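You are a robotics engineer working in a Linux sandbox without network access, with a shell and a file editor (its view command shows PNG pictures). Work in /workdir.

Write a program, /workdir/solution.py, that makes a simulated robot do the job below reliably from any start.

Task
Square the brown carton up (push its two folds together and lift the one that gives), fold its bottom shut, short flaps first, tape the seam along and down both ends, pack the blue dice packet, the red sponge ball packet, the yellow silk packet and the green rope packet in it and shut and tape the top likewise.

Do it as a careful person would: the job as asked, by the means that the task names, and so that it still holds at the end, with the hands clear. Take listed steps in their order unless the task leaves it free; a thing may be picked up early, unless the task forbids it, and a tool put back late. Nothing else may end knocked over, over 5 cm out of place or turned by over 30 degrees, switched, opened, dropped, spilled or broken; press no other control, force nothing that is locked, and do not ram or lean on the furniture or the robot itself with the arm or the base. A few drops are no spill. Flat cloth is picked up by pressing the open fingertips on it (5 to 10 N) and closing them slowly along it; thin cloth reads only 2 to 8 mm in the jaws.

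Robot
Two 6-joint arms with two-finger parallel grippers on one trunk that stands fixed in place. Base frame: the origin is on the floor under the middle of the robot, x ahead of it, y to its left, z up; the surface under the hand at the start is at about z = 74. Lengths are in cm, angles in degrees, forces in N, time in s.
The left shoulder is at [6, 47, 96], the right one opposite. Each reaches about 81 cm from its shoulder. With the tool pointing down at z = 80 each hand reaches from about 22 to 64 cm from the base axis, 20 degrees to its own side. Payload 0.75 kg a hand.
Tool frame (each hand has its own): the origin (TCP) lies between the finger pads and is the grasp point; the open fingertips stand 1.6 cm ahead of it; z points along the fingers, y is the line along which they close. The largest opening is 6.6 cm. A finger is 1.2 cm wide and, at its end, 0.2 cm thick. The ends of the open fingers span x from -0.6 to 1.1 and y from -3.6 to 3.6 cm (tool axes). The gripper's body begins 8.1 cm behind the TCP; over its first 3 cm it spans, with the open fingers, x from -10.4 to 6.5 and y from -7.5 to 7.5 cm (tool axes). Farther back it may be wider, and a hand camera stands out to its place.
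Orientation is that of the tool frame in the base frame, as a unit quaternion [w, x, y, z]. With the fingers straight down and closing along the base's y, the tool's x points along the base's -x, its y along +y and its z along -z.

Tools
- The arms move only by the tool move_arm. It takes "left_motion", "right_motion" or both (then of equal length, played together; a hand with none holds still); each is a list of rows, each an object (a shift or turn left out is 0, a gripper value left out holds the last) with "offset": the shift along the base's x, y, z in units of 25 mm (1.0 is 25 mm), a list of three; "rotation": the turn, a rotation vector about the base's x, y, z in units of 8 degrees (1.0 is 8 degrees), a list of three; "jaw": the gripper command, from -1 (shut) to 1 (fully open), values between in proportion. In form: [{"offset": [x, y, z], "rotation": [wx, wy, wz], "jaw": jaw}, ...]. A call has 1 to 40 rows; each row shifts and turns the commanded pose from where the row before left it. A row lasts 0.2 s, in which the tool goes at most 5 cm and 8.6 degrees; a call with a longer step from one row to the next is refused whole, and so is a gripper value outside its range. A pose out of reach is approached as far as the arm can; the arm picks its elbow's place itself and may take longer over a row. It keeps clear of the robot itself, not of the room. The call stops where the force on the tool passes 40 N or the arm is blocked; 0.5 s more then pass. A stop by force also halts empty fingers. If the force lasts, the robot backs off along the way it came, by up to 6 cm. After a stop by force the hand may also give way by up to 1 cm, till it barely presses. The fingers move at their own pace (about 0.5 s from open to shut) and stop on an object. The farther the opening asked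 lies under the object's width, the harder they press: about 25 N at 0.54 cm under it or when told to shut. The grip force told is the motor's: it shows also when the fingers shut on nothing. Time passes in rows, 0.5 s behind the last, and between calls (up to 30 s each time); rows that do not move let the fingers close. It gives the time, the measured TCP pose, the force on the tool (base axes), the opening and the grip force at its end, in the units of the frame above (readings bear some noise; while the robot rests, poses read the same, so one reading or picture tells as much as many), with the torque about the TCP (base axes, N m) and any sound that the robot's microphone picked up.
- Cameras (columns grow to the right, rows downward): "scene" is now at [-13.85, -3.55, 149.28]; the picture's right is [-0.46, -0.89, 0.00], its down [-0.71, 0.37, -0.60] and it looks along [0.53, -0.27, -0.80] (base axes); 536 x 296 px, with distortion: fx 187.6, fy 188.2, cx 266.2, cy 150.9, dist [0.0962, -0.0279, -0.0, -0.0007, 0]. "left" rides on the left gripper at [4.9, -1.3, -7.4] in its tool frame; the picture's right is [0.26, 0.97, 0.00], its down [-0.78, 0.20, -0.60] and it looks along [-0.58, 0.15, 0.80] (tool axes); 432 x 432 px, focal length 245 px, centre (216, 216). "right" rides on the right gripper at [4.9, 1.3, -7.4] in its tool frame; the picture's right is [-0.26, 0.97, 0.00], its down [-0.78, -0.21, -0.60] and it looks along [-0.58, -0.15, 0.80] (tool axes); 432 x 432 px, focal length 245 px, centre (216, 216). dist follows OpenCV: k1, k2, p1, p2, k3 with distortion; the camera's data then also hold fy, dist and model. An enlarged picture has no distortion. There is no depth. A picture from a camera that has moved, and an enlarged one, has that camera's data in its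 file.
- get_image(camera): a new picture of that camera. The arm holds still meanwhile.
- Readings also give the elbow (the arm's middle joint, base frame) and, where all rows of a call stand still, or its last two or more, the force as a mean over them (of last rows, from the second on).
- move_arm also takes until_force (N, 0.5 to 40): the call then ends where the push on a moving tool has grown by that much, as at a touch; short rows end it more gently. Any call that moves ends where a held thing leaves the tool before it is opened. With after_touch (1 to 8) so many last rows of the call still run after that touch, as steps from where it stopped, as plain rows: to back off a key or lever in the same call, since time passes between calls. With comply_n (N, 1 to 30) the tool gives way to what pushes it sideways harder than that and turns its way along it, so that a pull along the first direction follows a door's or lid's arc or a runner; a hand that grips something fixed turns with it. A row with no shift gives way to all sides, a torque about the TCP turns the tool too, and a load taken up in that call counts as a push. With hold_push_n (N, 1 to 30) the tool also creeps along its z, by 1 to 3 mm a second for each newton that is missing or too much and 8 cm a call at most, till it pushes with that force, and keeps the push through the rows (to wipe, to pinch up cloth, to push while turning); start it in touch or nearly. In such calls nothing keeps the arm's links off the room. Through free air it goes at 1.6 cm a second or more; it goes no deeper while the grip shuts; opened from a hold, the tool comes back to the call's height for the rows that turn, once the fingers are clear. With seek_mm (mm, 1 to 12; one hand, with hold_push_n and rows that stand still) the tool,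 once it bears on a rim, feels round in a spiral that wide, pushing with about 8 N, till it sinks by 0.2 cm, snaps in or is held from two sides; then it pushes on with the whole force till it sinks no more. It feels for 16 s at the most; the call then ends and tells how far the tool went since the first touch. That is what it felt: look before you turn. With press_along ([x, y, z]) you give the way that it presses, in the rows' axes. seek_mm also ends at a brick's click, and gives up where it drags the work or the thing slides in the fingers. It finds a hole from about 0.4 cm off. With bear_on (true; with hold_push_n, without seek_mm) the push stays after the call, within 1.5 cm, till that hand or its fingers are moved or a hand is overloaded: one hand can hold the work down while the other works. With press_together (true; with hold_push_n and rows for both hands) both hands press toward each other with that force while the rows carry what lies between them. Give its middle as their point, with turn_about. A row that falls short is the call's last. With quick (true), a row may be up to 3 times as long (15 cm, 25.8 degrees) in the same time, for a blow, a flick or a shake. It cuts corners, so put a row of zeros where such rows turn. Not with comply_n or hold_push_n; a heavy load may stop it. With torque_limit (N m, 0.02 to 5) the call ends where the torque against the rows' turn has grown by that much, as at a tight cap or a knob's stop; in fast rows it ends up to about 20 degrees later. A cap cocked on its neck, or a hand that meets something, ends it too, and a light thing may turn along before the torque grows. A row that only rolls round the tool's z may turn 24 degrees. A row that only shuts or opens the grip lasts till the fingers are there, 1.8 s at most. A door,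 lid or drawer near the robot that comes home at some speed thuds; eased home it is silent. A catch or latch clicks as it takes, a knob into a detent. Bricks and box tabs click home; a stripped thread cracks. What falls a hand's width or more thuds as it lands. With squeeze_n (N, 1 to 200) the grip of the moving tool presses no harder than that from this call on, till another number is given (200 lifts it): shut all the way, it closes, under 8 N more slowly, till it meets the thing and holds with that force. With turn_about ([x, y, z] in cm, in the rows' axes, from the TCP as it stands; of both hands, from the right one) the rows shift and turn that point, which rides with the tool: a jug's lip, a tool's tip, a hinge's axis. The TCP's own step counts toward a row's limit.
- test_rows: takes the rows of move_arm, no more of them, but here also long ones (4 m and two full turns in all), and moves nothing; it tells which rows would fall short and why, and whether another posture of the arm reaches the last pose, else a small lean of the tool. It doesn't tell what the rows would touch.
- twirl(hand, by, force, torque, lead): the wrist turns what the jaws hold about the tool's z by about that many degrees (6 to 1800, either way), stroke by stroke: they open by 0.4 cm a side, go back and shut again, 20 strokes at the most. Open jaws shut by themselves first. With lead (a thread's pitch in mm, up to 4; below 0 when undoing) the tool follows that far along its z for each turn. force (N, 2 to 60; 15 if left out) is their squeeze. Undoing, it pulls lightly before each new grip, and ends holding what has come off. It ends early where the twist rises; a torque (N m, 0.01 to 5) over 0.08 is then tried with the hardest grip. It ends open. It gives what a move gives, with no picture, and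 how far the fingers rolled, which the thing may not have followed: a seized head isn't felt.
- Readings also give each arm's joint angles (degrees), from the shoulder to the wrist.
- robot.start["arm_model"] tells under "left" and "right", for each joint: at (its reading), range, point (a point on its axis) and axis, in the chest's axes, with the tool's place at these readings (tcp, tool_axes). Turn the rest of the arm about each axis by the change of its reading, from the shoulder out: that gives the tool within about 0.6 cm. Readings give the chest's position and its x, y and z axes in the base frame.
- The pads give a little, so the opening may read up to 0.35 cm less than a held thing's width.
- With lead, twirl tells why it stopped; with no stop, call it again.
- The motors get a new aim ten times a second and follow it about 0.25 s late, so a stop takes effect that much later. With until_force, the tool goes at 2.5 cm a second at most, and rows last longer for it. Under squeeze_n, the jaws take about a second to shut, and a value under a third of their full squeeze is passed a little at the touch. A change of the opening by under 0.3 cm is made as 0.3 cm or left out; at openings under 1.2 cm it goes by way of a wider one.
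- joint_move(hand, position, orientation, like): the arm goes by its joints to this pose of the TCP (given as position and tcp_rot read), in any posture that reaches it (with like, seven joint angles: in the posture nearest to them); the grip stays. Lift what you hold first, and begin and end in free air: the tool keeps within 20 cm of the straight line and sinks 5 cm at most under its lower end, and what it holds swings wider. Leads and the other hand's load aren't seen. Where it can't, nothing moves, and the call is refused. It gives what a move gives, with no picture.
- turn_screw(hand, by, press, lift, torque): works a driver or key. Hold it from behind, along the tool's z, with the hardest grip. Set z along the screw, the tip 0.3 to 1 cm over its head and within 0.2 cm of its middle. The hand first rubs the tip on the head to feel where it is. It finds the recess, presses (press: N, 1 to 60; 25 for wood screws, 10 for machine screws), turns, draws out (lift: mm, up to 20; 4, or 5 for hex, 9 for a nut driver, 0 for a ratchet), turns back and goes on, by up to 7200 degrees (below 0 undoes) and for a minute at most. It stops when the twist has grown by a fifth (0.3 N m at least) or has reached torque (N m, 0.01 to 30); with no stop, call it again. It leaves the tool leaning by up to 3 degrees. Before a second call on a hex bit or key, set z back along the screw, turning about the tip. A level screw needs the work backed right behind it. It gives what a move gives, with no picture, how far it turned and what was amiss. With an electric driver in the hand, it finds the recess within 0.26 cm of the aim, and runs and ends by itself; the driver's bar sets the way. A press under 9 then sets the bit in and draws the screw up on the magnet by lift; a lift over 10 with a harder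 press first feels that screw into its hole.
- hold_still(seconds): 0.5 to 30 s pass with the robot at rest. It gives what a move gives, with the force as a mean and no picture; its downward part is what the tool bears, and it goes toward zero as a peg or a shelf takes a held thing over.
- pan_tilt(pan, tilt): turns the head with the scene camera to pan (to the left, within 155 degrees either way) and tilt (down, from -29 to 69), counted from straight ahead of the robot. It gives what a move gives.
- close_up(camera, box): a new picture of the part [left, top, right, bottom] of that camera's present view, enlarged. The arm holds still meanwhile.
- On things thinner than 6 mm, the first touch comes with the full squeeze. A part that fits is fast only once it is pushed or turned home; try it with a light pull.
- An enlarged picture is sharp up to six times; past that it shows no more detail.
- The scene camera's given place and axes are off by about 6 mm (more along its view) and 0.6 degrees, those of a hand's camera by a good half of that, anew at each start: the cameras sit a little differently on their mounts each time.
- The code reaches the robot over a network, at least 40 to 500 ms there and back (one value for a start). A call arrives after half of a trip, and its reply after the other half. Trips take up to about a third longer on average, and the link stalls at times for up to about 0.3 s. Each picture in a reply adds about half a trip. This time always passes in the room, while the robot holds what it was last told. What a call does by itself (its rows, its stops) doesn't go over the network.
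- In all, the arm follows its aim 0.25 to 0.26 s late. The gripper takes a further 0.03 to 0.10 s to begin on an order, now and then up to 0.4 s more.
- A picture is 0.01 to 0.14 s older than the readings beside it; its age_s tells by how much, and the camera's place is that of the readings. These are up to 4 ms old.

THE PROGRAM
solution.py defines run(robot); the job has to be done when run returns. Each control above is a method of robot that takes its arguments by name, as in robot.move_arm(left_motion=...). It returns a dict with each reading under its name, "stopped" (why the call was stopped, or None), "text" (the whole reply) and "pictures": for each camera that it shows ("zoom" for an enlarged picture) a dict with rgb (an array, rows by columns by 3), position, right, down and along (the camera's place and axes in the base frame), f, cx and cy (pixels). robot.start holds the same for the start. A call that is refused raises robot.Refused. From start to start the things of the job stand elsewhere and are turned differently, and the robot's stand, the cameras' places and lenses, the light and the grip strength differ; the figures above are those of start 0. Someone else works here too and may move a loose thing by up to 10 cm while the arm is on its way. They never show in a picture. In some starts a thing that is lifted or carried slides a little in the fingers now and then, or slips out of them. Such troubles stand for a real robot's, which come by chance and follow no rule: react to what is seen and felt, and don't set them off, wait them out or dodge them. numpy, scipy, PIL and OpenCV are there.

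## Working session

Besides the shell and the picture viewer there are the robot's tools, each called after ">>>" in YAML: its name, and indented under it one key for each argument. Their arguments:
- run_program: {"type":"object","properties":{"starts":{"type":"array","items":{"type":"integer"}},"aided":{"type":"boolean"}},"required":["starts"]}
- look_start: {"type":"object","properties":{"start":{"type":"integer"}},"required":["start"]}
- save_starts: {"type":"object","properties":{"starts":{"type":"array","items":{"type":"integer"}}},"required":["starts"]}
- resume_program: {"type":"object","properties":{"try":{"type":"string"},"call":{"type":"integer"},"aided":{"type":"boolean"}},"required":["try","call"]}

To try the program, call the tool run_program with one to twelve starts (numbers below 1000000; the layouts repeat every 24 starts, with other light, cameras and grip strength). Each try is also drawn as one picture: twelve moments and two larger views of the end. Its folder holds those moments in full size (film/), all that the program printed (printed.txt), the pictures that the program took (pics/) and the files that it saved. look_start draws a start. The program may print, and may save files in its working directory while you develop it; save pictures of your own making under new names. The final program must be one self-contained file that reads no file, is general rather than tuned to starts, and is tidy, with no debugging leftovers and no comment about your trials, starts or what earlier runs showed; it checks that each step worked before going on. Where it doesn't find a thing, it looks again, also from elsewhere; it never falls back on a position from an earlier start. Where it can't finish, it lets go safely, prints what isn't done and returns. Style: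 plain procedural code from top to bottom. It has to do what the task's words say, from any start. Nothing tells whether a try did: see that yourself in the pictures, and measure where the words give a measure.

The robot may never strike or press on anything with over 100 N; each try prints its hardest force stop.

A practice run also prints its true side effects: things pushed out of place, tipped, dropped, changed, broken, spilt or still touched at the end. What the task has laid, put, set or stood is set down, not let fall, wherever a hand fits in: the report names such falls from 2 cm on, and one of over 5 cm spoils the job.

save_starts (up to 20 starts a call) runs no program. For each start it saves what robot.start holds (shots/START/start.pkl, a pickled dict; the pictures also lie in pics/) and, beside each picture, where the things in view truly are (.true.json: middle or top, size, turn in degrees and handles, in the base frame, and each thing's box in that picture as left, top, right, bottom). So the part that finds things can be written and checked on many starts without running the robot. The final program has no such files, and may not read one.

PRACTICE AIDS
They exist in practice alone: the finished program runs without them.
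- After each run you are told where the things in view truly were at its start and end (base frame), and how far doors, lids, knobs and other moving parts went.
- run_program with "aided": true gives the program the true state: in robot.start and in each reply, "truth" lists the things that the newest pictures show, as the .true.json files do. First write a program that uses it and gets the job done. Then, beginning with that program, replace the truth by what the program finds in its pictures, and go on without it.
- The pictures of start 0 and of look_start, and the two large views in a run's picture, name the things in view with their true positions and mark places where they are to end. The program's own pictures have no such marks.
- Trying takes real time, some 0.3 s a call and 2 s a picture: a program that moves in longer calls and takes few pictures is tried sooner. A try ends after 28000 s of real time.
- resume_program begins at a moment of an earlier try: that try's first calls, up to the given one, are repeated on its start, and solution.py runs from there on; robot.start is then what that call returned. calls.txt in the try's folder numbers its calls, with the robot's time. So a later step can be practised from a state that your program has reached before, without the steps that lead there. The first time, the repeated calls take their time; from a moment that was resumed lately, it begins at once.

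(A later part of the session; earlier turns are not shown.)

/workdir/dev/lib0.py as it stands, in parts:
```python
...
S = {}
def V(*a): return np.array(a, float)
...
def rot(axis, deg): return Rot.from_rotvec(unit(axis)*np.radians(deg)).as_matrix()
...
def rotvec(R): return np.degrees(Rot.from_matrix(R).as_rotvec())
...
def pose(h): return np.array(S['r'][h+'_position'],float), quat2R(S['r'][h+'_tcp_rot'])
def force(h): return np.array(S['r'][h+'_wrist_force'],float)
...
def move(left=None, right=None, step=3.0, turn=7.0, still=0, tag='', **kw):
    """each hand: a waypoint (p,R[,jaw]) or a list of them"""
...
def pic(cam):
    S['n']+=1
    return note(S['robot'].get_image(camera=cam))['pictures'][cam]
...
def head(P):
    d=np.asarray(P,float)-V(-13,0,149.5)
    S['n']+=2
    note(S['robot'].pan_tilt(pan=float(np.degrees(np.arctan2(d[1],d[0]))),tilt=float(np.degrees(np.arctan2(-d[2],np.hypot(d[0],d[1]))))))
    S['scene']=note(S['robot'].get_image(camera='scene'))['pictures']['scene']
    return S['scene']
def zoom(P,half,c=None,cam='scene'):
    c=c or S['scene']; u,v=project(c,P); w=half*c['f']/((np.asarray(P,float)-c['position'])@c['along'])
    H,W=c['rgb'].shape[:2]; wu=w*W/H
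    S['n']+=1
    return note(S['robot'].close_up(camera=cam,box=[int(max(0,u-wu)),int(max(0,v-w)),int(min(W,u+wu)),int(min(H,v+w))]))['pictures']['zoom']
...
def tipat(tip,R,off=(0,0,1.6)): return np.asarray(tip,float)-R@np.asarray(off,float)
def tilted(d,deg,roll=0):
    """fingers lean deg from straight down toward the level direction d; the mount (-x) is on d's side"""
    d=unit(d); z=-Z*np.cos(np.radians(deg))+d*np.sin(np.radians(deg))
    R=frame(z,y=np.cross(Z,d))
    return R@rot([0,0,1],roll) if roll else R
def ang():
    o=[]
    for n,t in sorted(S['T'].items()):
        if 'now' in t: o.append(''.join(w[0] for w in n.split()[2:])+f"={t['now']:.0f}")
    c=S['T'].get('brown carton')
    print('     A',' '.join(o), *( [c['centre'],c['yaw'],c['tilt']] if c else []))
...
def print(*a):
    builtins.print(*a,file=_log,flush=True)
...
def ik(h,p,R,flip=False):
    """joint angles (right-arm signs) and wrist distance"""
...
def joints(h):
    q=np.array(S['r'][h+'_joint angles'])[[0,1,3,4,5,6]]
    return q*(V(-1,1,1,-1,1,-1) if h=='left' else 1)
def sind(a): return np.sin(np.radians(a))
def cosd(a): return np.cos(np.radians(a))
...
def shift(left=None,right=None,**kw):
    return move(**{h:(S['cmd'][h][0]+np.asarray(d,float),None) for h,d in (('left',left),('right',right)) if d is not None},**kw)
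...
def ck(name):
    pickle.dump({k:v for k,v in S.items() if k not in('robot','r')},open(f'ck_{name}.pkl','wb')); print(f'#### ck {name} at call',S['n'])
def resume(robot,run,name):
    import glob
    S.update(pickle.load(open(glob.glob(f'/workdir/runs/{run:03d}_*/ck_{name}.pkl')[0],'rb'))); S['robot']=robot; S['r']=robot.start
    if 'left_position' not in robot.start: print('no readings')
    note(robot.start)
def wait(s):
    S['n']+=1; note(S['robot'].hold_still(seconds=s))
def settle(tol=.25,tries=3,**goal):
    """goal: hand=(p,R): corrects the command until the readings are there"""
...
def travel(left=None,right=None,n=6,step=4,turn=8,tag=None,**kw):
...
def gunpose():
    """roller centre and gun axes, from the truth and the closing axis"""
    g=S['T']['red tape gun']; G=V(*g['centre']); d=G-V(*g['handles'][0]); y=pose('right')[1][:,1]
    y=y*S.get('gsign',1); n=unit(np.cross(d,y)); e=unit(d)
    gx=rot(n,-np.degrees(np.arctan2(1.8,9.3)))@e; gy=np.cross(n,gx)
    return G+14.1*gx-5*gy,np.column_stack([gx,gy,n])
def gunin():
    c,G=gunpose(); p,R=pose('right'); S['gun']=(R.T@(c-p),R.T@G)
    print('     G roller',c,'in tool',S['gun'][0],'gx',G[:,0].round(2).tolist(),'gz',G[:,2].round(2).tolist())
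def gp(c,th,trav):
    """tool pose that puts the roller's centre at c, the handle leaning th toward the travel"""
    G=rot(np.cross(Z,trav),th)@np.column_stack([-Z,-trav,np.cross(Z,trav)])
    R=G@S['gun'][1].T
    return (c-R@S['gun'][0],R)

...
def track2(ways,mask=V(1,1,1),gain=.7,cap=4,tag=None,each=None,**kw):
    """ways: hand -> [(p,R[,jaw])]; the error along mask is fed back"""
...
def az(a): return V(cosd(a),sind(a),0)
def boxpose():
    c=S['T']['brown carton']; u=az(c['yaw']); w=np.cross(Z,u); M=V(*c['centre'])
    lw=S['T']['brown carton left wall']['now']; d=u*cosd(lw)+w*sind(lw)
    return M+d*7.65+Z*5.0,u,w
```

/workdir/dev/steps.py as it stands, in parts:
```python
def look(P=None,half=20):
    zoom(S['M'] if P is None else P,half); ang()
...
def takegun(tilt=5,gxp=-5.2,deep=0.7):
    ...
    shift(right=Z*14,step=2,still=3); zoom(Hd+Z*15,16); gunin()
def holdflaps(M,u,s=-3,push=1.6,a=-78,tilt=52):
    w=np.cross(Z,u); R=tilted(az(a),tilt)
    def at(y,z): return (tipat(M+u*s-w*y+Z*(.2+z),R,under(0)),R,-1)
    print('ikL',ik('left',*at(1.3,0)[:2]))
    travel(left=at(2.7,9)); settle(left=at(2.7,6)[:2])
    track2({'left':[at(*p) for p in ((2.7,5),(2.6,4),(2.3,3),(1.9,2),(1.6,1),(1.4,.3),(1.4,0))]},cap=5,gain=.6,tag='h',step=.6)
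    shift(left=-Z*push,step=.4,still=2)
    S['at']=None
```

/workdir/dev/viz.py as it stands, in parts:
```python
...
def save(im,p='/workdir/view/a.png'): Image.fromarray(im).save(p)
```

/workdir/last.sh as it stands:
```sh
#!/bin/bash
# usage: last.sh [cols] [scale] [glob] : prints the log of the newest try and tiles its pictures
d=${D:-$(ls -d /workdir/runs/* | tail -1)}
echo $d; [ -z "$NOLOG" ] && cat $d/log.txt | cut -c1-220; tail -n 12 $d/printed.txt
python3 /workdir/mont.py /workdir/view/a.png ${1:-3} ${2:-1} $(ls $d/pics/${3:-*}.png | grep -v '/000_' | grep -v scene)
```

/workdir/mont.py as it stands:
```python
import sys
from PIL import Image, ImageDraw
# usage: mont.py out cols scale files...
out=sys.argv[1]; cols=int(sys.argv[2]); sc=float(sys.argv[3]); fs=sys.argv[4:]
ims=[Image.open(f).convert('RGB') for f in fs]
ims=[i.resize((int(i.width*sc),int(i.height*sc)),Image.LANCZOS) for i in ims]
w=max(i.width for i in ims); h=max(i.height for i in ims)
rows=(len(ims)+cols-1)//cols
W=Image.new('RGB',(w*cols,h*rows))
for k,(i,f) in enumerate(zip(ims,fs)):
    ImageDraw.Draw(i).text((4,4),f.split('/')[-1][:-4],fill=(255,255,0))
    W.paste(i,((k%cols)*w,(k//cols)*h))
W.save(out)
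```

View /workdir/view/a.png

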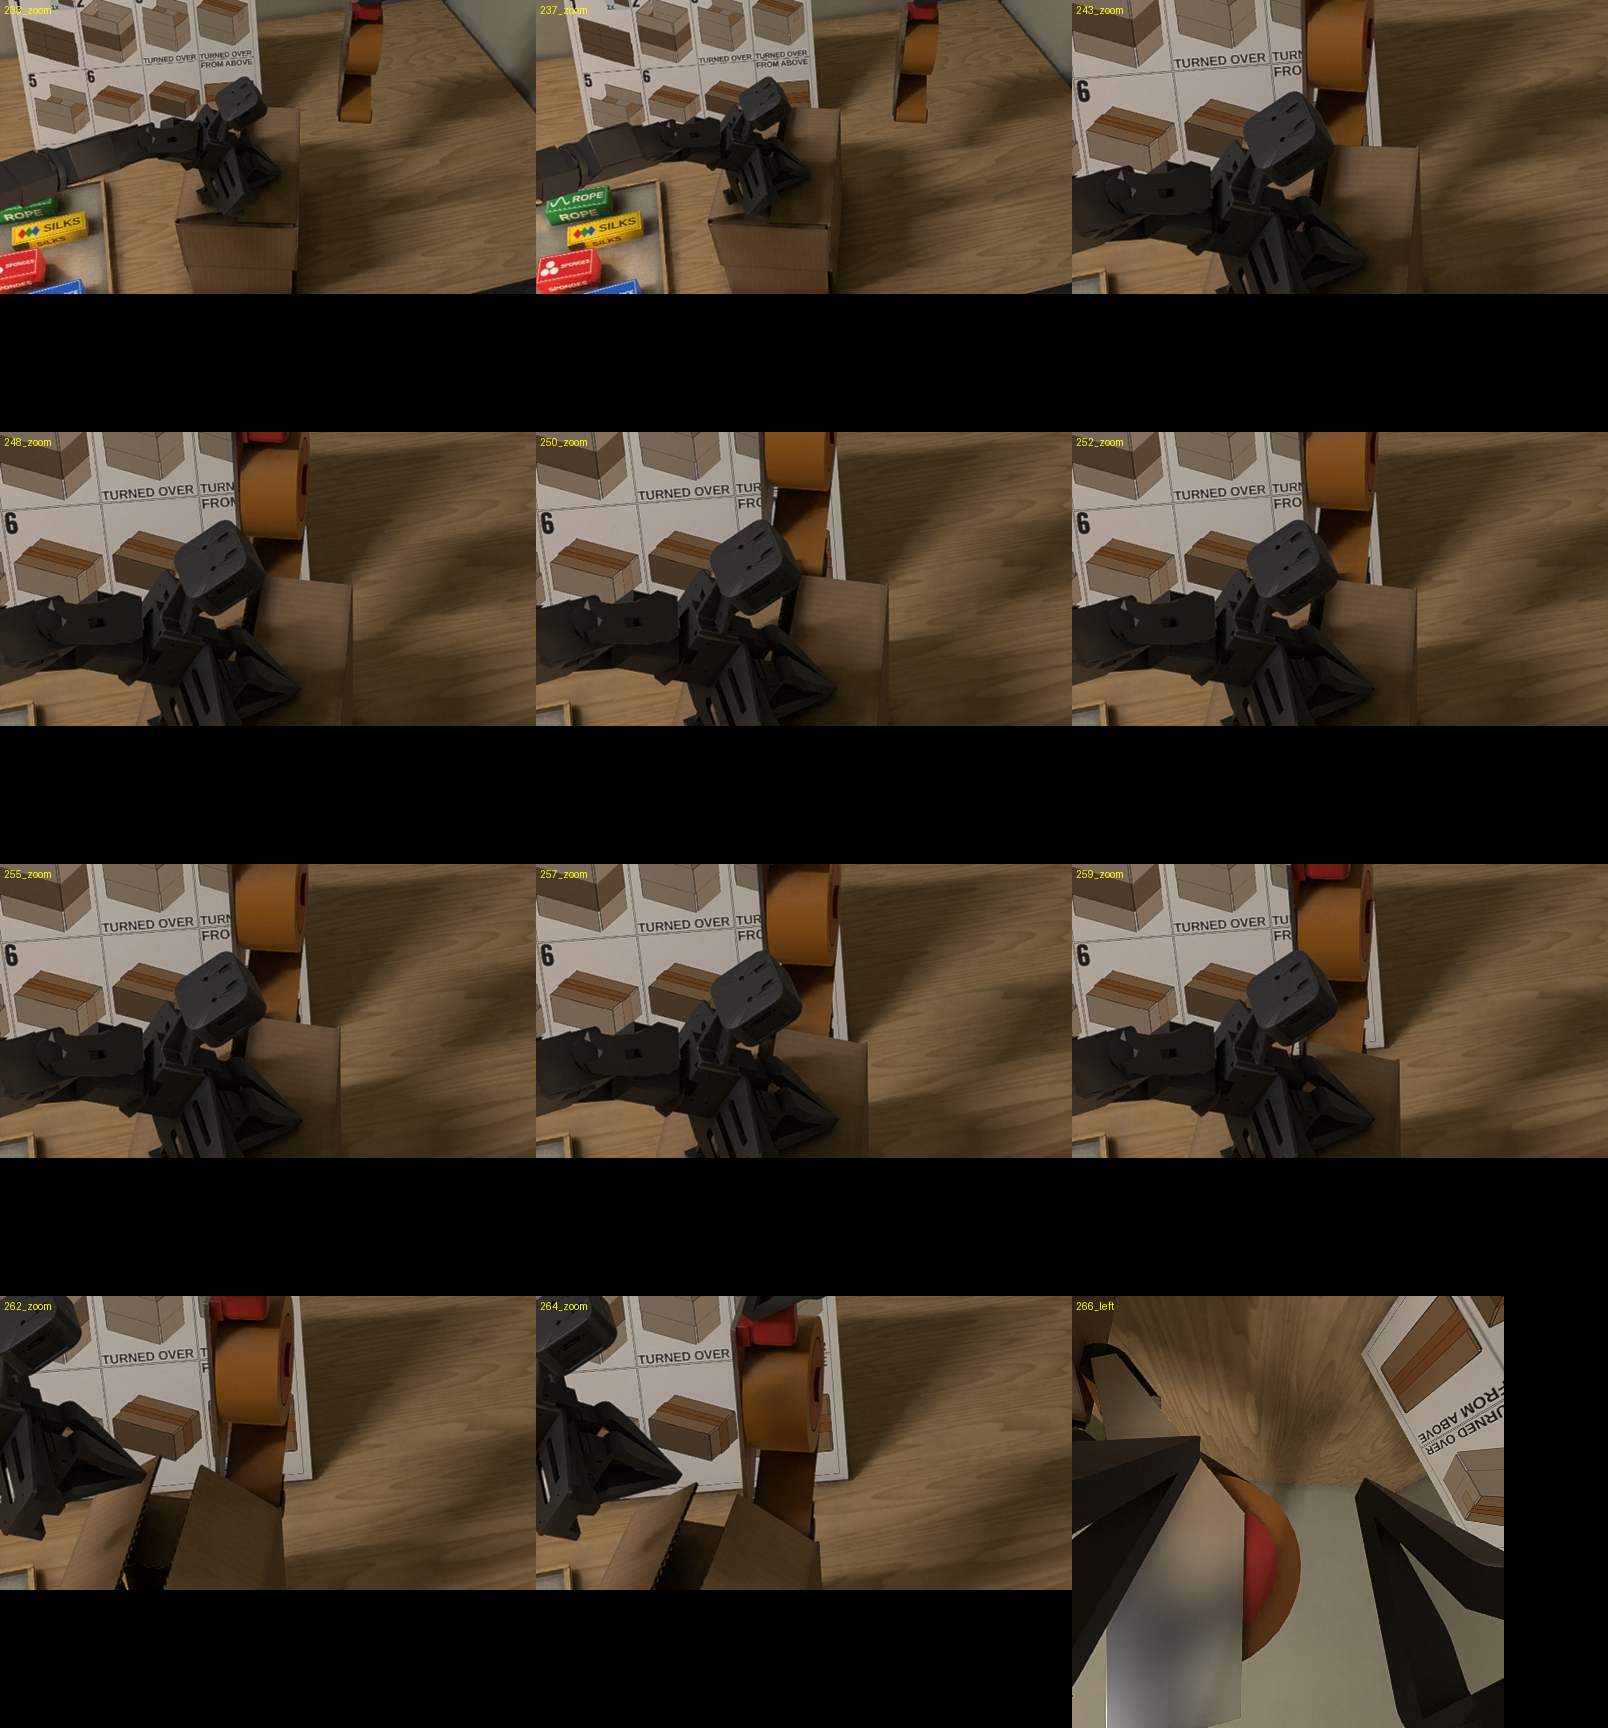

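```bash
cd /workdir; python3 - <<'E'
s=open('dev/steps.py').read()
s=s[:s.index('def holdflaps')]
s+='''
def shutlong(s0=-3):
    M,u,w=boxpose(); print(M)
    def at(s,x,z):
        R=tilted(az(-78),52) if s>0 else tilted(w,48)
        return (tipat(M+u*s0+Z*(.2+z)+s*w*(7.6-x),R),R,-1)
    travel(left=at(1,-4,11),right=at(-1,-4,12)); move(left=at(1,-2.5,5),right=at(-1,-2.5,5),tag=None)
    settle(left=at(1,-2,5)[:2],right=at(-1,-2,5)[:2])
    P=[(-1,5),(0,5),(.8,5),(1.6,5),(2.4,4.9),(3.1,4.5),(3.7,3.8),(4.2,3),(4.5,2),(4.5,1),(4.5,.2),(4.5,-.3)]
    track2({h:[at(s,*p) for p in P] for h,s in (('left',1),('right',-1))},cap=6,gain=.6,step=.7,turn=3)
    wait(1); look(); M,u,w=boxpose()
    shift(left=Z*4+w*1.5,step=1,tag=None); shift(left=Z*4,tag=None); settle(left=at(1,7.2,7)[:2]); look()
    track2({'left':[at(1,*p) for p in ((7.2,5),(7.4,4),(7.9,3),(8.3,2),(8.6,1),(8.7,.3))]},cap=5,gain=.6,tag='h',step=.6)
    shift(left=-Z*2,step=.4,still=2); look()
    shift(right=Z*4-w*1,step=1,tag=None); shift(right=Z*6-w*8,tag=None); look()
def carrygun(t,goal):
    R0=S['cmd']['right'][1]; P=V(38,-46,102)
    Rv=tilted(az(np.degrees(np.arctan2(R0[1,2],R0[0,2]))),0,180)
    move(right=(P,Rv),step=2,turn=5,tag=None)
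    q=joints('right')[5]
    move(right=[(P,Rv@rot(Z,-a)) for a in np.linspace(0,q+90,8)],turn=8,tag=None); head(V(42,-35,95)); gunin()
    travel(right=gp(goal,5,t),step=2,turn=5,tag='v'); zoom(V(48,-32,100),22); gunin()
def roll(way,t,each=None,gain=.6,cap=3):
    """way: (roller centre, lean, push, mask)"""
    for k,(c,th,push,mask) in enumerate(way):
        p,R=gp(c,th,t)
        r=move(right=(p+push+S['bias'],R),step=.5,turn=2.5,tag=None)
        q,Q=pose('right'); e=(p+push-q)*mask
        print(f"[{S['n']}] th{th:.0f} err{q-p} rot{rotvec(Q@R.T)} b{S['bias']} F{force('right')} g{r['right_finger_gap']} d{ik('right',q,Q)[1]:.0f}",(r['stopped'] or '')[:40],'REACH' if 'out of reach' in r['text'] else '')
        b=S['bias']*mask+gain*e; S['bias']=b*min(1,cap/max(1e-6,np.linalg.norm(b)))
        if each: each(k)
def rel():
    M,u,w=boxpose(); c=gunpose()[0]-M; p,R=pose('right'); e=p+R@S['gun'][0]-M
    print('     rel u,w,z',V(c@u,c@w,c[2]),'est',V(e@u,e@w,e[2]))
'''
open('dev/steps.py','w').write(s)
E
cat > dev/e20.py <<'E'
def run(robot):
    resume(robot,35,'tucked'); head(S['M'])
    shutlong(); ck('held')
    M,u,w=boxpose(); t=-u
    takegun(); carrygun(t,M+u*15-w*14-Z*3); head(M+Z*3); ck('gun')
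E
cat dev/lib0.py dev/steps.py dev/e20.py > solution.py
```

```text
(no output)
```

>>> resume_program:
  try: "035_start21"
  call: 127
  aided: true

```text
start 21: the program ran to its end; ended at 230 s after 60 calls; force stops 0; side effects: post carton front bottom is still touched; post gun is still touched; post carton back bottom is still touched; picture: runs/040_start21/film.png
truly, at the start (base frame, cm): brown carton middle [37.4, -4.2, 74.2], turned -88.0 degrees; blue dice packet middle [34.2, 18.6, 76.0], turned -86.0 degrees; brown carton inside top [33.0, -4.3, 81.8], turned -88.0 degrees; red sponge ball packet middle [40.6, 24.2, 76.5], turned -91.0 degrees; yellow silk packet middle [47.3, 19.4, 75.8], turned -87.0 degrees; green rope packet middle [53.5, 23.5, 76.3], turned -92.0 degrees; brown carton left bottom flap middle [28.8, -1.0, 74.8], turned to 0.0 degrees (shut 90.0, open 0.0); brown carton front bottom flap middle [28.5, -4.5, 74.2], turned to 0.0 degrees (shut 90.0, open 0.0); stock tray middle [43.7, 21.3, 74.6], turned -89.0 degrees; brown carton left wall middle [37.3, -0.7, 74.8], turned to 2.0 degrees (shut 90.0, open 0.0); brown carton back bottom flap middle [29.1, -19.5, 75.1], turned to 0.0 degrees (shut 90.0, open 0.0); brown carton back wall middle [38.0, -19.2, 75.1], turned to 178.0 degrees (shut 90.0, open 0.0); brown carton left top flap middle [45.8, -0.4, 74.8], turned to 0.0 degrees (shut 90.0, open 0.0); brown carton front top flap middle [46.3, -3.9, 74.2], turned to 0.0 degrees (shut 90.0, open 0.0); brown carton back top flap middle [46.8, -18.8, 75.1], turned to 0.0 degrees (shut 90.0, open 0.0); red tape gun middle [44.3, -37.6, 76.9], turned 12.0 degrees
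truly, at the end (base frame, cm): brown carton middle [38.3, -21.1, 86.6], turned -13.0 degrees; blue dice packet middle [34.2, 18.6, 76.0], turned -86.0 degrees; brown carton inside top [40.0, -13.6, 91.1], turned -13.0 degrees; red sponge ball packet middle [40.6, 24.2, 76.5], turned -91.0 degrees; yellow silk packet middle [47.3, 19.4, 75.8], turned -87.0 degrees; green rope packet middle [53.5, 23.5, 76.3], turned -92.0 degrees; brown carton left bottom flap middle [32.6, -11.8, 91.2], turned to 91.8 degrees (shut 90.0, open 0.0); brown carton front bottom flap middle [39.2, -17.4, 91.7], turned to 90.4 degrees (shut 90.0, open 0.0); brown carton back bottom flap middle [40.3, -9.7, 92.3], turned to 81.1 degrees (shut 90.0, open 0.0); red tape gun middle [54.4, -31.4, 102.4], turned -15.0 degrees; brown carton left wall middle [28.8, -11.1, 86.6], turned to 92.1 degrees (shut 90.0, open 0.0); brown carton right bottom flap middle [46.9, -15.3, 91.2], turned to 92.3 degrees (shut 90.0, open 0.0); brown carton back wall middle [41.2, -6.0, 86.6], turned to 87.9 degrees (shut 90.0, open 0.0); brown carton right wall middle [50.7, -16.0, 86.6], turned to 92.1 degrees (shut 90.0, open 0.0); brown carton left top flap middle [28.8, -11.1, 78.1], turned to -0.0 degrees (shut 90.0, open 0.0); brown carton front top flap middle [38.3, -21.1, 77.8], turned to 0.2 degrees (shut 90.0, open 0.0)
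truly, parts that move: brown carton left bottom flap turns from 90 (shut) to 0 (open) degrees: 0 at the start, 0 to 165 on the way, 91.8 at the end; brown carton front bottom flap turns from 90 (shut) to 0 (open) degrees: 0 at the start, -4.3 to 90.4 on the way, 90.4 at the end; brown carton left wall turns from 90 (shut) to 0 (open) degrees: 2 at the start, 2 to 92.1 on the way, 92.1 at the end; brown carton back bottom flap turns from 90 (shut) to 0 (open) degrees: 0 at the start, -1.5 to 90.4 on the way, 81.1 at the end; brown carton back wall turns from 90 (shut) to 0 (open) degrees: 178 at the start, 87.8 to 178 on the way, 87.9 at the end; brown carton left top flap turns from 90 (shut) to 0 (open) degrees: 0 at the start, 0 to 0 on the way, -0 at the end; brown carton front top flap turns from 90 (shut) to 0 (open) degrees: 0 at the start, -3.7 to 2.2 on the way, 0.2 at the end; brown carton back top flap turns from 90 (shut) to 0 (open) degrees: 0 at the start, 0 to 6.1 on the way, 2 at the end
```

```bash
cd /workdir; ./last.sh 4 .75
```

```text
/workdir/runs/040_start21
[ 40.7 -13.6  91.6]
     A bbf=90 btf=0 bw=88 fbf=90 ftf=2 lbf=92 ltf=-0 lw=92 rbf=91 rtf=0 rw=92 [38.3, -21.4, 86.6] -13.0 90
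     A bbf=51 btf=0 bw=88 fbf=90 ftf=2 lbf=92 ltf=-0 lw=92 rbf=91 rtf=0 rw=92 [38.3, -21.3, 86.6] -13.0 90
[155] h 0 l err[ 0.1 -0.6 -0.3] b[0. 0. 0.] F[-7.7  9.   1.9]  
[156] h 1 l err[ 0.2 -0.5  0.5] b[-0.1  0.4  0.2] F[ 1.3 -2.   5. ]  
[157] h 2 l err[ 0.3 -0.2  0.6] b[-0.2  0.7 -0.1] F[ 2.4 -3.7  7.6]  
[158] h 3 l err[ 0.2 -0.   0.3] b[-0.4  0.8 -0.5] F[ 3.6 -3.2  6.2]  
[159] h 4 l err[0.1 0.1 0.1] b[-0.5  0.8 -0.7] F[ 1.2 -0.3  7.3]  
[160] h 5 l err[ 0.1 -0.1  0.8] b[-0.6  0.7 -0.8] F[ 0.9  0.7 11.6]  
[161]  t=191.1 | l p[ 36.5 -13.6  93.8] e[ 0.8 -1.3  3.5] a3.7 F[ 1.9 -1.2 18.5] g0.0
     A bbf=81 btf=2 bw=88 fbf=90 ftf=0 lbf=92 ltf=-0 lw=92 rbf=92 rtf=0 rw=92 [38.3, -21.1, 86.6] -13.0 90
     A bbf=81 btf=2 bw=88 fbf=90 ftf=0 lbf=92 ltf=-0 lw=92 rbf=92 rtf=0 rw=92 [38.3, -21.1, 86.6] -13.0 90
#### ck held at call 165
extra 8 [  9.9  21.3 125.    1.6  28.7 169.5]
[172]  t=207.0 | r p[ 40.3 -40.7  76.2] e[-0.1  0.4  0.7] a1.6 F[2.1 0.2 3.9] g5.25
[174] jaw right -1 t=209.3 | r p[ 40.3 -40.9  76.1] e[-0.   0.3  0.6] a1.3 F[-1.1  0.   4.2] g2.17
grip 32.7
     G roller [ 59.7 -39.   76.9] in tool [19.   4.4  1. ] gx [0.97, 0.26, 0.0] gz [-0.0, 0.0, 1.0]
[176]  t=212.1 | r p[ 39.4 -40.9  82.6] e[-1.   0.2 -0.8] a3.8 F[  1.9  -0.3 -13.5] g2.17
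     G roller [ 58.1 -38.5  76.9] in tool [18.1  3.9  6.7] gx [0.9, 0.27, -0.34] gz [0.32, 0.11, 0.94]
[178]  t=214.8 | r p[ 39.9 -40.8  96.4] e[-0.4  0.3 -1. ] a4.0 F[  2.8   0.8 -11.7] g2.17
     G roller [ 58.6 -38.   90.6] in tool [18.2  3.5  6.6] gx [0.89, 0.3, -0.34] gz [0.32, 0.11, 0.94]
     G roller [ 34.6 -59.4  87.8] in tool [14.1  3.4 13.8] gx [-0.0, -0.66, -0.75] gz [0.04, -0.75, 0.66]
[184] v t=228.2 | r p[ 52.5 -29.6 107.8] e[-0.4  0.2 -0.8] a1.5 F[-12.5  -2.1  -7. ] g2.17
     G roller [ 50.1 -30.6  88.1] in tool [14.1  3.5 13.6] gx [0.05, -0.02, -1.0] gz [-0.23, -0.97, 0.01]
#### ck gun at call 187
```

View /workdir/view/a.png

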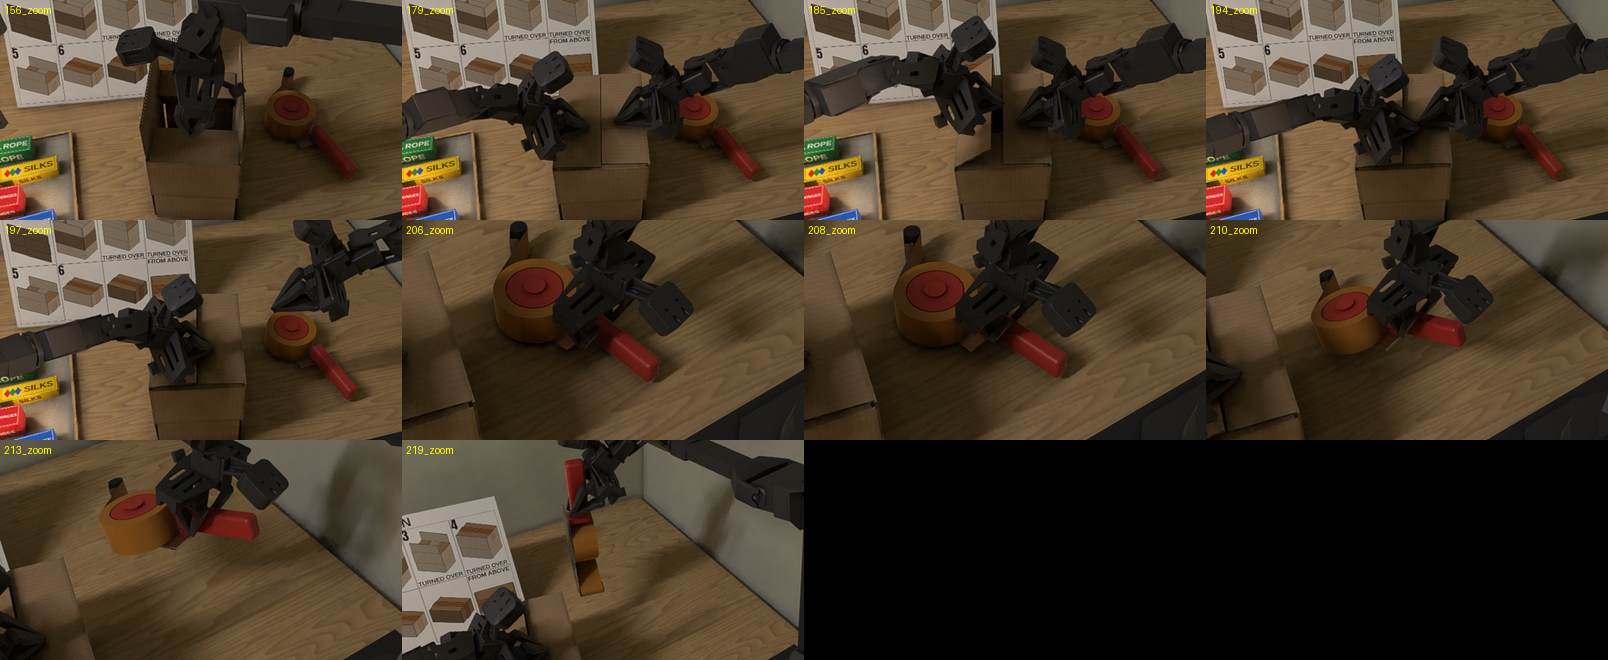

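```bash
cd /workdir; cat > dev/e21.py <<'E'
def run(robot):
    resume(robot,40,'gun')
    M,u,w=boxpose(); t=-u; F=M+u*11; S['M']=M
    def lk(k=0): zoom(F-u*3,13); ang(); rel()
    A=V(1,1,1); H=V(1,1,0)
    move(right=gp(F+u*4-Z*4.5-w*8,3,t),step=2,tag=None); settle(right=gp(F+u*3.5-Z*5,3,t)); zoom(F,13); gunin()
    S['bias']=np.zeros(3)
    roll([(F+u*1.25-Z*5,3,u*x,A) for x in (1.2,.4,-.4,-1.2,-1.2)],t); lk()
    roll([(F+u*1.25+Z*z,3,-u*1.2,A) for z in (-4,-3,-2,-1,0)],t); lk()
    roll([(F+1.3*(u*cosd(a)+Z*sind(a))+Z*.2,th,-(u*cosd(a)*1.2+Z*sind(a)*.3),A) for a,th in ((30,6),(60,9),(90,12))],t); lk()
    roll([(F+Z*1.5+t*x,12,-Z*.9,H) for x in (1,2,3,4,5,6,7)],t,lambda k: lk() if k%3==0 else None)
    ck('top')
    shift(left=w*3+Z*2,step=.5,tag=None); shift(left=w*8+Z*6,step=1,tag=None); lk()
    roll([(F+Z*1.5+t*x,12,-Z*.9,H) for x in (8,9,10,11,12,13,14)],t); lk()
    R=tilted(az(-75),35); travel(left=(F+u*2+w*14+Z*5,R,1)); pic('left')
E
cat dev/lib0.py dev/steps.py dev/e21.py > solution.py
```

```text
(no output)
```

>>> resume_program:
  try: "040_start21"
  call: 187
  aided: true

```text
start 21: the program ran to its end; ended at 273 s after 44 calls; force stops 0; side effects: post gun is still touched; post carton back bottom is still touched; post carton front bottom is still touched; picture: runs/041_start21/film.png
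truly, at the start (base frame, cm): brown carton middle [37.4, -4.2, 74.2], turned -88.0 degrees; blue dice packet middle [34.2, 18.6, 76.0], turned -86.0 degrees; brown carton inside top [33.0, -4.3, 81.8], turned -88.0 degrees; red sponge ball packet middle [40.6, 24.2, 76.5], turned -91.0 degrees; yellow silk packet middle [47.3, 19.4, 75.8], turned -87.0 degrees; green rope packet middle [53.5, 23.5, 76.3], turned -92.0 degrees; brown carton left bottom flap middle [28.8, -1.0, 74.8], turned to 0.0 degrees (shut 90.0, open 0.0); brown carton front bottom flap middle [28.5, -4.5, 74.2], turned to 0.0 degrees (shut 90.0, open 0.0); stock tray middle [43.7, 21.3, 74.6], turned -89.0 degrees; brown carton left wall middle [37.3, -0.7, 74.8], turned to 2.0 degrees (shut 90.0, open 0.0); brown carton back bottom flap middle [29.1, -19.5, 75.1], turned to 0.0 degrees (shut 90.0, open 0.0); brown carton back wall middle [38.0, -19.2, 75.1], turned to 178.0 degrees (shut 90.0, open 0.0); brown carton left top flap middle [45.8, -0.4, 74.8], turned to 0.0 degrees (shut 90.0, open 0.0); brown carton front top flap middle [46.3, -3.9, 74.2], turned to 0.0 degrees (shut 90.0, open 0.0); brown carton back top flap middle [46.8, -18.8, 75.1], turned to 0.0 degrees (shut 90.0, open 0.0); red tape gun middle [44.3, -37.6, 76.9], turned 12.0 degrees
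truly, at the end (base frame, cm): brown carton middle [39.4, -10.7, 93.2], turned -13.0 degrees; blue dice packet middle [34.3, 18.8, 76.0], turned -86.0 degrees; brown carton inside top [42.3, -2.5, 95.3], turned -13.0 degrees; red sponge ball packet middle [40.7, 24.4, 76.5], turned -91.0 degrees; yellow silk packet middle [47.4, 19.5, 75.8], turned -87.0 degrees; green rope packet middle [53.6, 23.6, 76.3], turned -92.0 degrees; brown carton right bottom flap middle [49.0, -3.9, 92.5], turned to 86.3 degrees (shut 90.0, open 0.0); red tape gun middle [38.0, -13.4, 105.4], turned -37.0 degrees; brown carton right wall middle [50.1, -5.4, 86.6], turned to 89.7 degrees (shut 90.0, open 0.0); brown carton front bottom flap middle [43.3, -6.8, 99.3], turned to 45.1 degrees (shut 90.0, open 0.0); brown carton back bottom flap middle [44.5, 3.2, 97.2], turned to 38.7 degrees (shut 90.0, open 0.0); brown carton back wall middle [41.0, 4.2, 89.6], turned to 90.3 degrees (shut 90.0, open 0.0); brown carton left bottom flap middle [35.9, -1.1, 98.6], turned to 91.4 degrees (shut 90.0, open 0.0); brown carton left wall middle [30.4, -1.0, 96.2], turned to 89.7 degrees (shut 90.0, open 0.0); brown carton front top flap middle [35.3, -12.2, 85.5], turned to -1.2 degrees (shut 90.0, open 0.0); brown carton left top flap middle [26.4, -2.4, 88.9], turned to -0.0 degrees (shut 90.0, open 0.0)
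truly, parts that move: brown carton left bottom flap turns from 90 (shut) to 0 (open) degrees: 0 at the start, 0 to 92 on the way, 91.4 at the end; brown carton front bottom flap turns from 90 (shut) to 0 (open) degrees: 0 at the start, -1.4 to 90.4 on the way, 45.1 at the end; brown carton left wall turns from 90 (shut) to 0 (open) degrees: 2 at the start, 2 to 92.1 on the way, 89.7 at the end; brown carton back bottom flap turns from 90 (shut) to 0 (open) degrees: 0 at the start, -1.4 to 90.4 on the way, 38.7 at the end; brown carton back wall turns from 90 (shut) to 0 (open) degrees: 178 at the start, 87.9 to 178 on the way, 90.3 at the end; brown carton left top flap turns from 90 (shut) to 0 (open) degrees: 0 at the start, 0 to 0 on the way, -0 at the end; brown carton front top flap turns from 90 (shut) to 0 (open) degrees: 0 at the start, -3.7 to 2.2 on the way, -1.2 at the end; brown carton back top flap turns from 90 (shut) to 0 (open) degrees: 0 at the start, 0 to 6.1 on the way, 2.5 at the end
```

```bash
cd /workdir; ./last.sh 4 .75
```

```text
/workdir/runs/041_start21
     G roller [ 52.3 -23.9  88.8] in tool [17.8  3.6  7.2] gx [-0.05, -0.39, -0.92] gz [-0.24, -0.89, 0.39]
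[193] th3 err[ 1.5  0.3 -2.5] rot[-0.8  2.8 -0. ] b[0. 0. 0.] F[19.1  6.6 -4.7] g2.17 d50  
[194] th3 err[ 0.8 -0.  -0.7] rot[-0.8  1.9 -0.1] b[-0.2 -0.3  1.5] F[18.4  6.8 -6.3] g2.17 d50  
[195] th3 err[ 0.1 -0.4 -0.1] rot[-1.2  0.4  0.1] b[-0.4 -0.3  2. ] F[19.4  6.  -4.4] g2.17 d49  
[196] th3 err[-0.6 -0.6 -0. ] rot[-1.8 -0.8 -0.2] b[-0.7 -0.1  2. ] F[20.8  3.4 -4.5] g2.17 d48  
[197] th3 err[-0.8 -0.3 -0. ] rot[-2.  -1.3 -0.3] b[-1.   0.5  2. ] F[20.9  2.5 -4.4] g2.17 d48  
     A bbf=81 btf=2 bw=88 fbf=90 ftf=0 lbf=92 ltf=-0 lw=92 rbf=92 rtf=0 rw=92 [38.3, -21.1, 86.6] -13.0 90
     rel u,w,z [12.6 -1.1 -5.2] est [12.1 -1.  -5. ]
[199] th3 err[-1.1  0.2 -0.6] rot[-2.3 -1.6  0.2] b[-1.2  0.8  2. ] F[  8.2   0.1 -12. ] g2.2 d48  
[200] th3 err[-1.   0.2 -0.1] rot[-2.2 -1.4 -0.1] b[-1.3  0.9  2.4] F[  6.7   1.5 -11.7] g2.17 d49  
[201] th3 err[-1.1  0.3  0. ] rot[-2.2 -1.6 -0.1] b[-1.4  0.9  2.5] F[  7.1   0.8 -12. ] g2.17 d49  
[202] th3 err[-1.1  0.4 -0.2] rot[-2.3 -1.6  0. ] b[-1.4  0.9  2.5] F[  8.7   0.5 -11.4] g2.17 d50  
[203] th3 err[-1.1  0.4 -0.2] rot[-2.3 -1.6 -0. ] b[-1.5  0.8  2.5] F[  7.2   0.8 -10.3] g2.17 d50  
     A bbf=81 btf=2 bw=88 fbf=90 ftf=0 lbf=92 ltf=-0 lw=92 rbf=92 rtf=0 rw=92 [38.3, -21.1, 86.6] -13.0 90
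     rel u,w,z [12.4 -0.3 -0.3] est [11.8 -0.5 -0.2]
[205] th6 err[-1.3  0.5  0.6] rot[-0.9  0.1 -0. ] b[-1.5  0.7  2.5] F[19.6  4.8 -0.9] g2.17 d50  
[206] th9 err[-0.7  0.4  0.1] rot[-1.   0.5 -0.2] b[-1.3  0.5  2.1] F[17.8  4.7 -1.6] g2.17 d49  
[207] th12 err[-0.2  0.1 -0.1] rot[-0.9  0.2 -0. ] b[-1.2  0.4  1.9] F[17.2  4.3 -0.1] g2.17 d48  
     A bbf=81 btf=2 bw=88 fbf=90 ftf=0 lbf=92 ltf=-0 lw=92 rbf=92 rtf=0 rw=92 [38.3, -21.1, 86.6] -13.0 90
     rel u,w,z [11.4 -0.1  1.3] est [10.8 -0.3  1.4]
[209] th12 err[ 0.2 -0.1 -0.1] rot[-1.1 -1.6 -0.1] b[-1.1  0.3  1.7] F[16.5  4.2  2.2] g2.17 d47  
     A bbf=81 btf=2 bw=88 fbf=90 ftf=0 lbf=92 ltf=-0 lw=92 rbf=92 rtf=0 rw=92 [38.3, -21.1, 86.6] -13.0 90
     rel u,w,z [11.5 -0.1  1.4] est [10.8 -0.3  1.4]
[211] th12 err[ 0.2 -0.2 -1.2] rot[-1.6 -3.4 -0. ] b[-1.3  0.4  0. ] F[13.4  1.4  2.9] g2.26 d45  
[212] th12 err[ 0.5 -0.4 -2.5] rot[-2.5 -2.4 -0.4] b[-1.4  0.5  0. ] F[20.   4.5 -4.7] g2.35 d44  
[213] th12 err[ 0.4 -0.4 -2.6] rot[-3.1 -3.4 -0.2] b[-1.7  0.8  0. ] F[21.7  3.6 -2.7] g2.41 d44  
     A bbf=81 btf=2 bw=88 fbf=90 ftf=0 lbf=92 ltf=-0 lw=92 rbf=92 rtf=0 rw=92 [38.3, -21.1, 86.6] -13.0 90
     rel u,w,z [12.4 -0.6 -0.6] est [ 8.8 -1.1 -0.9]
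[215] th12 err[ 0.4 -0.4 -2.6] rot[-3.2 -4.  -0.6] b[-1.9  1.1  0. ] F[21.5  4.5 -3.6] g2.49 d43  
[216] th12 err[-0.3  0.3 -1.4] rot[-2.6 -5.1  0.1] b[-2.1  1.3  0. ] F[17.2  2.7  1.8] g2.49 d42  
[217] th12 err[ 0.2  0.  -1.4] rot[-2.7 -5.6 -0.1] b[-2.   1.1  0. ] F[17.8  3.5  1.5] g2.52 d42  
     A bbf=80 btf=2 bw=88 fbf=90 ftf=0 lbf=92 ltf=-0 lw=92 rbf=92 rtf=0 rw=92 [37.7, -20.9, 86.6] -12.0 90
     rel u,w,z [11.7 -0.6  1.3] est [ 7.  -0.6  0.4]
#### ck top at call 218
     A bbf=55 btf=3 bw=93 fbf=54 ftf=-3 lbf=92 ltf=-0 lw=87 rbf=90 rtf=0 rw=87 [30.4, -7.6, 86.7] -33.0 90
     rel u,w,z [12.6 -5.6 -0.9] est [12.4 -6.2 -0.3]
[222] th12 err[-1.   0.9 -2.4] rot[-1.3  0.8 -0.4] b[-2.1  1.1  0. ] F[14.3  6.2 -3.5] g2.15 d41  
[223] th12 err[-0.5  0.4 -2.3] rot[-1.3  0.6 -0.4] b[-1.5  0.5  0. ] F[13.6  5.6 -2.1] g2.15 d41  
[224] th12 err[-0.   0.  -2.2] rot[-1.3  0.2 -0.5] b[-1.2  0.3  0. ] F[14.6  4.5 -3.7] g2.15 d40  
[225] th12 err[ 0.1 -0.  -2.2] rot[-1.4 -0.2 -0.4] b[-1.2  0.3  0. ] F[14.4  5.3 -2.3] g2.15 d40  
[226] th12 err[-0.1  0.1 -2.1] rot[-1.2  0.1 -0.3] b[-1.2  0.3  0. ] F[13.7  5.5 -4. ] g2.15 d39  
[227] th12 err[ 0.1 -0.2 -2. ] rot[-1.6 -0.8 -0.4] b[-1.2  0.2  0. ] F[14.5  4.9 -4.4] g2.15 d39  
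[228] th12 err[-0.2  0.4 -2. ] rot[-1.1  0.2 -0.3] b[-1.2  0.3  0. ] F[13.8  5.8 -3.8] g2.15 d38  
     A bbf=58 btf=3 bw=93 fbf=53 ftf=-3 lbf=92 ltf=-0 lw=87 rbf=90 rtf=0 rw=87 [26.3, -4.6, 87.9] -42.0 95
     rel u,w,z [13.1 -6.3 -2.4] est [12.8 -7.  -1.7]
```

View /workdir/view/a.png

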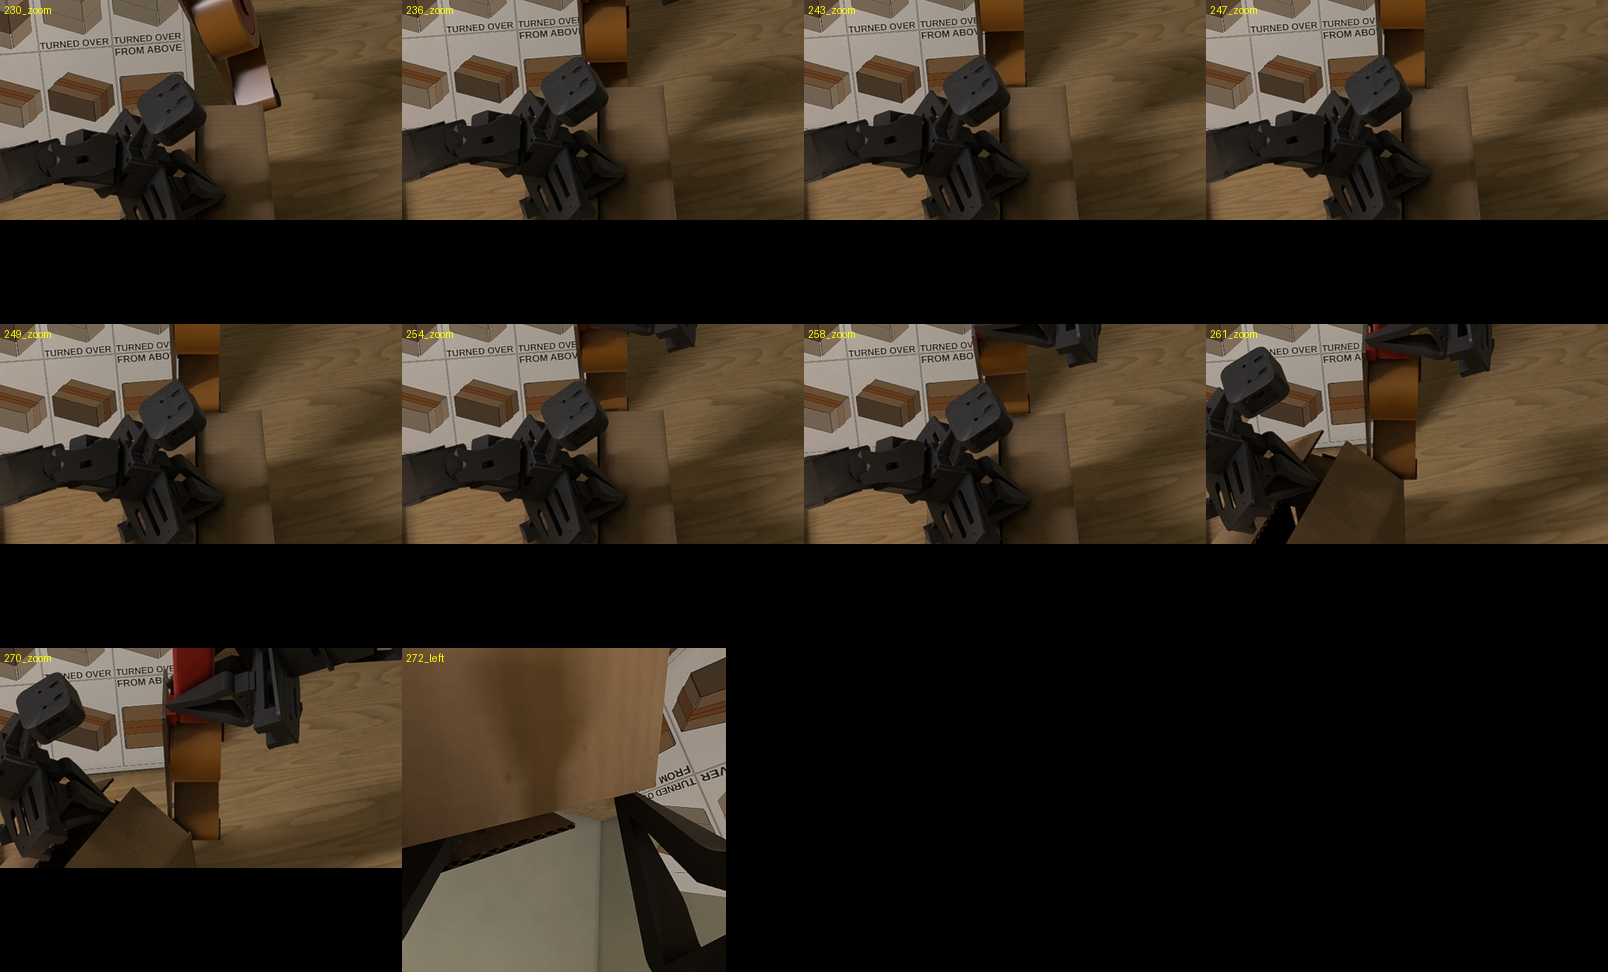

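```bash
cd /workdir; ls runs/041*/film; tail -n 46 runs/041*/calls.txt | head -8 | cut -c1-200; python3 - <<'E'
from PIL import Image
im=Image.open('/workdir/runs/041_start21/pics/230_zoom.png'); im.resize((im.width*2,im.height*2),Image.LANCZOS).save('/workdir/view/a.png')
E
```

```text
00_156s.png
01_164s.png
02_174s.png
03_184s.png
04_194s.png
05_205s.png
06_228s.png
07_230s.png
08_242s.png
09_255s.png
10_269s.png
11_273s.png
186 229.5 s pan_tilt
187 229.6 s get_image
188 231.0 s move_arm
189 232.2 s move_arm
190 233.0 s move_arm
191 233.8 s move_arm
192 233.8 s close_up
193 236.4 s move_arm
```

View /workdir/view/a.png

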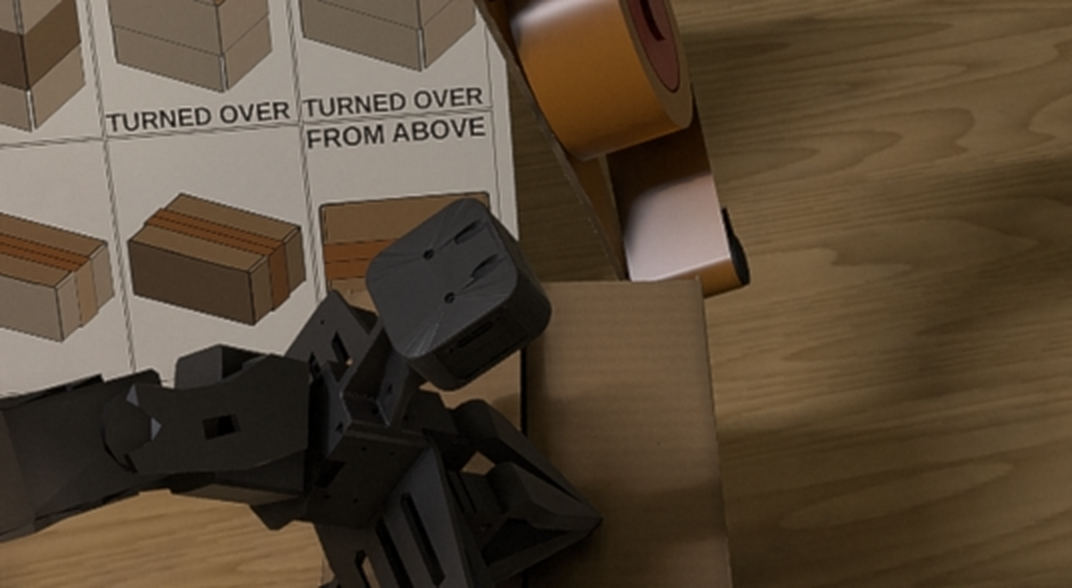

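```bash
cd /workdir; sed -i "s/b=S\['bias'\]\*mask+gain\*e; S\['bias'\]=b\*min(1,cap\/max(1e-6,np.linalg.norm(b)))/S['bias']=np.clip(S['bias']+gain*e,-cap,cap)/" dev/steps.py; cat > dev/e21.py <<'E'
def run(robot):
    resume(robot,40,'gun')
    M,u,w=boxpose(); t=-u; F=M+u*11; S['M']=M
    def lk(k=0): zoom(F-u*3,13); ang(); rel()
    A=V(1,1,1); H=V(1,1,0)
    move(right=[gp(F+u*6-Z*3-w*14,3,t),gp(F+u*6-Z*3,3,t)],step=1.5,tag=None); settle(right=gp(F+u*3.5-Z*5,3,t)); zoom(F,13); gunin()
    S['bias']=S['cmd']['right'][0]-pose('right')[0]
    roll([(F+u*1.4-Z*5,3,u*x,A) for x in (1.0,0,-1,-2,-2)],t); lk()
    roll([(F+u*1.4+Z*z,3,-u*2,A) for z in (-3.5,-2,-.5)],t); lk(); ck('wall')
    roll([(F+u*x+Z*z,th,-u*p,A) for x,z,th,p in ((1.4,.7,6,1.7),(1.2,1.8,10,1.2),(.5,2.7,15,.7),(-.5,2.7,20,.4))],t); lk()
    roll([(F+Z*1.6+t*x,25,-Z*p,H) for x,p in ((1.2,0),(1.5,.8),(2.5,1.2),(3.5,1.2),(4.5,1.2),(5.5,1.2))],t,lambda k: lk() if k%2 else None)
    ck('top')
E
cat dev/lib0.py dev/steps.py dev/e21.py > solution.py
```

```text
(no output)
```

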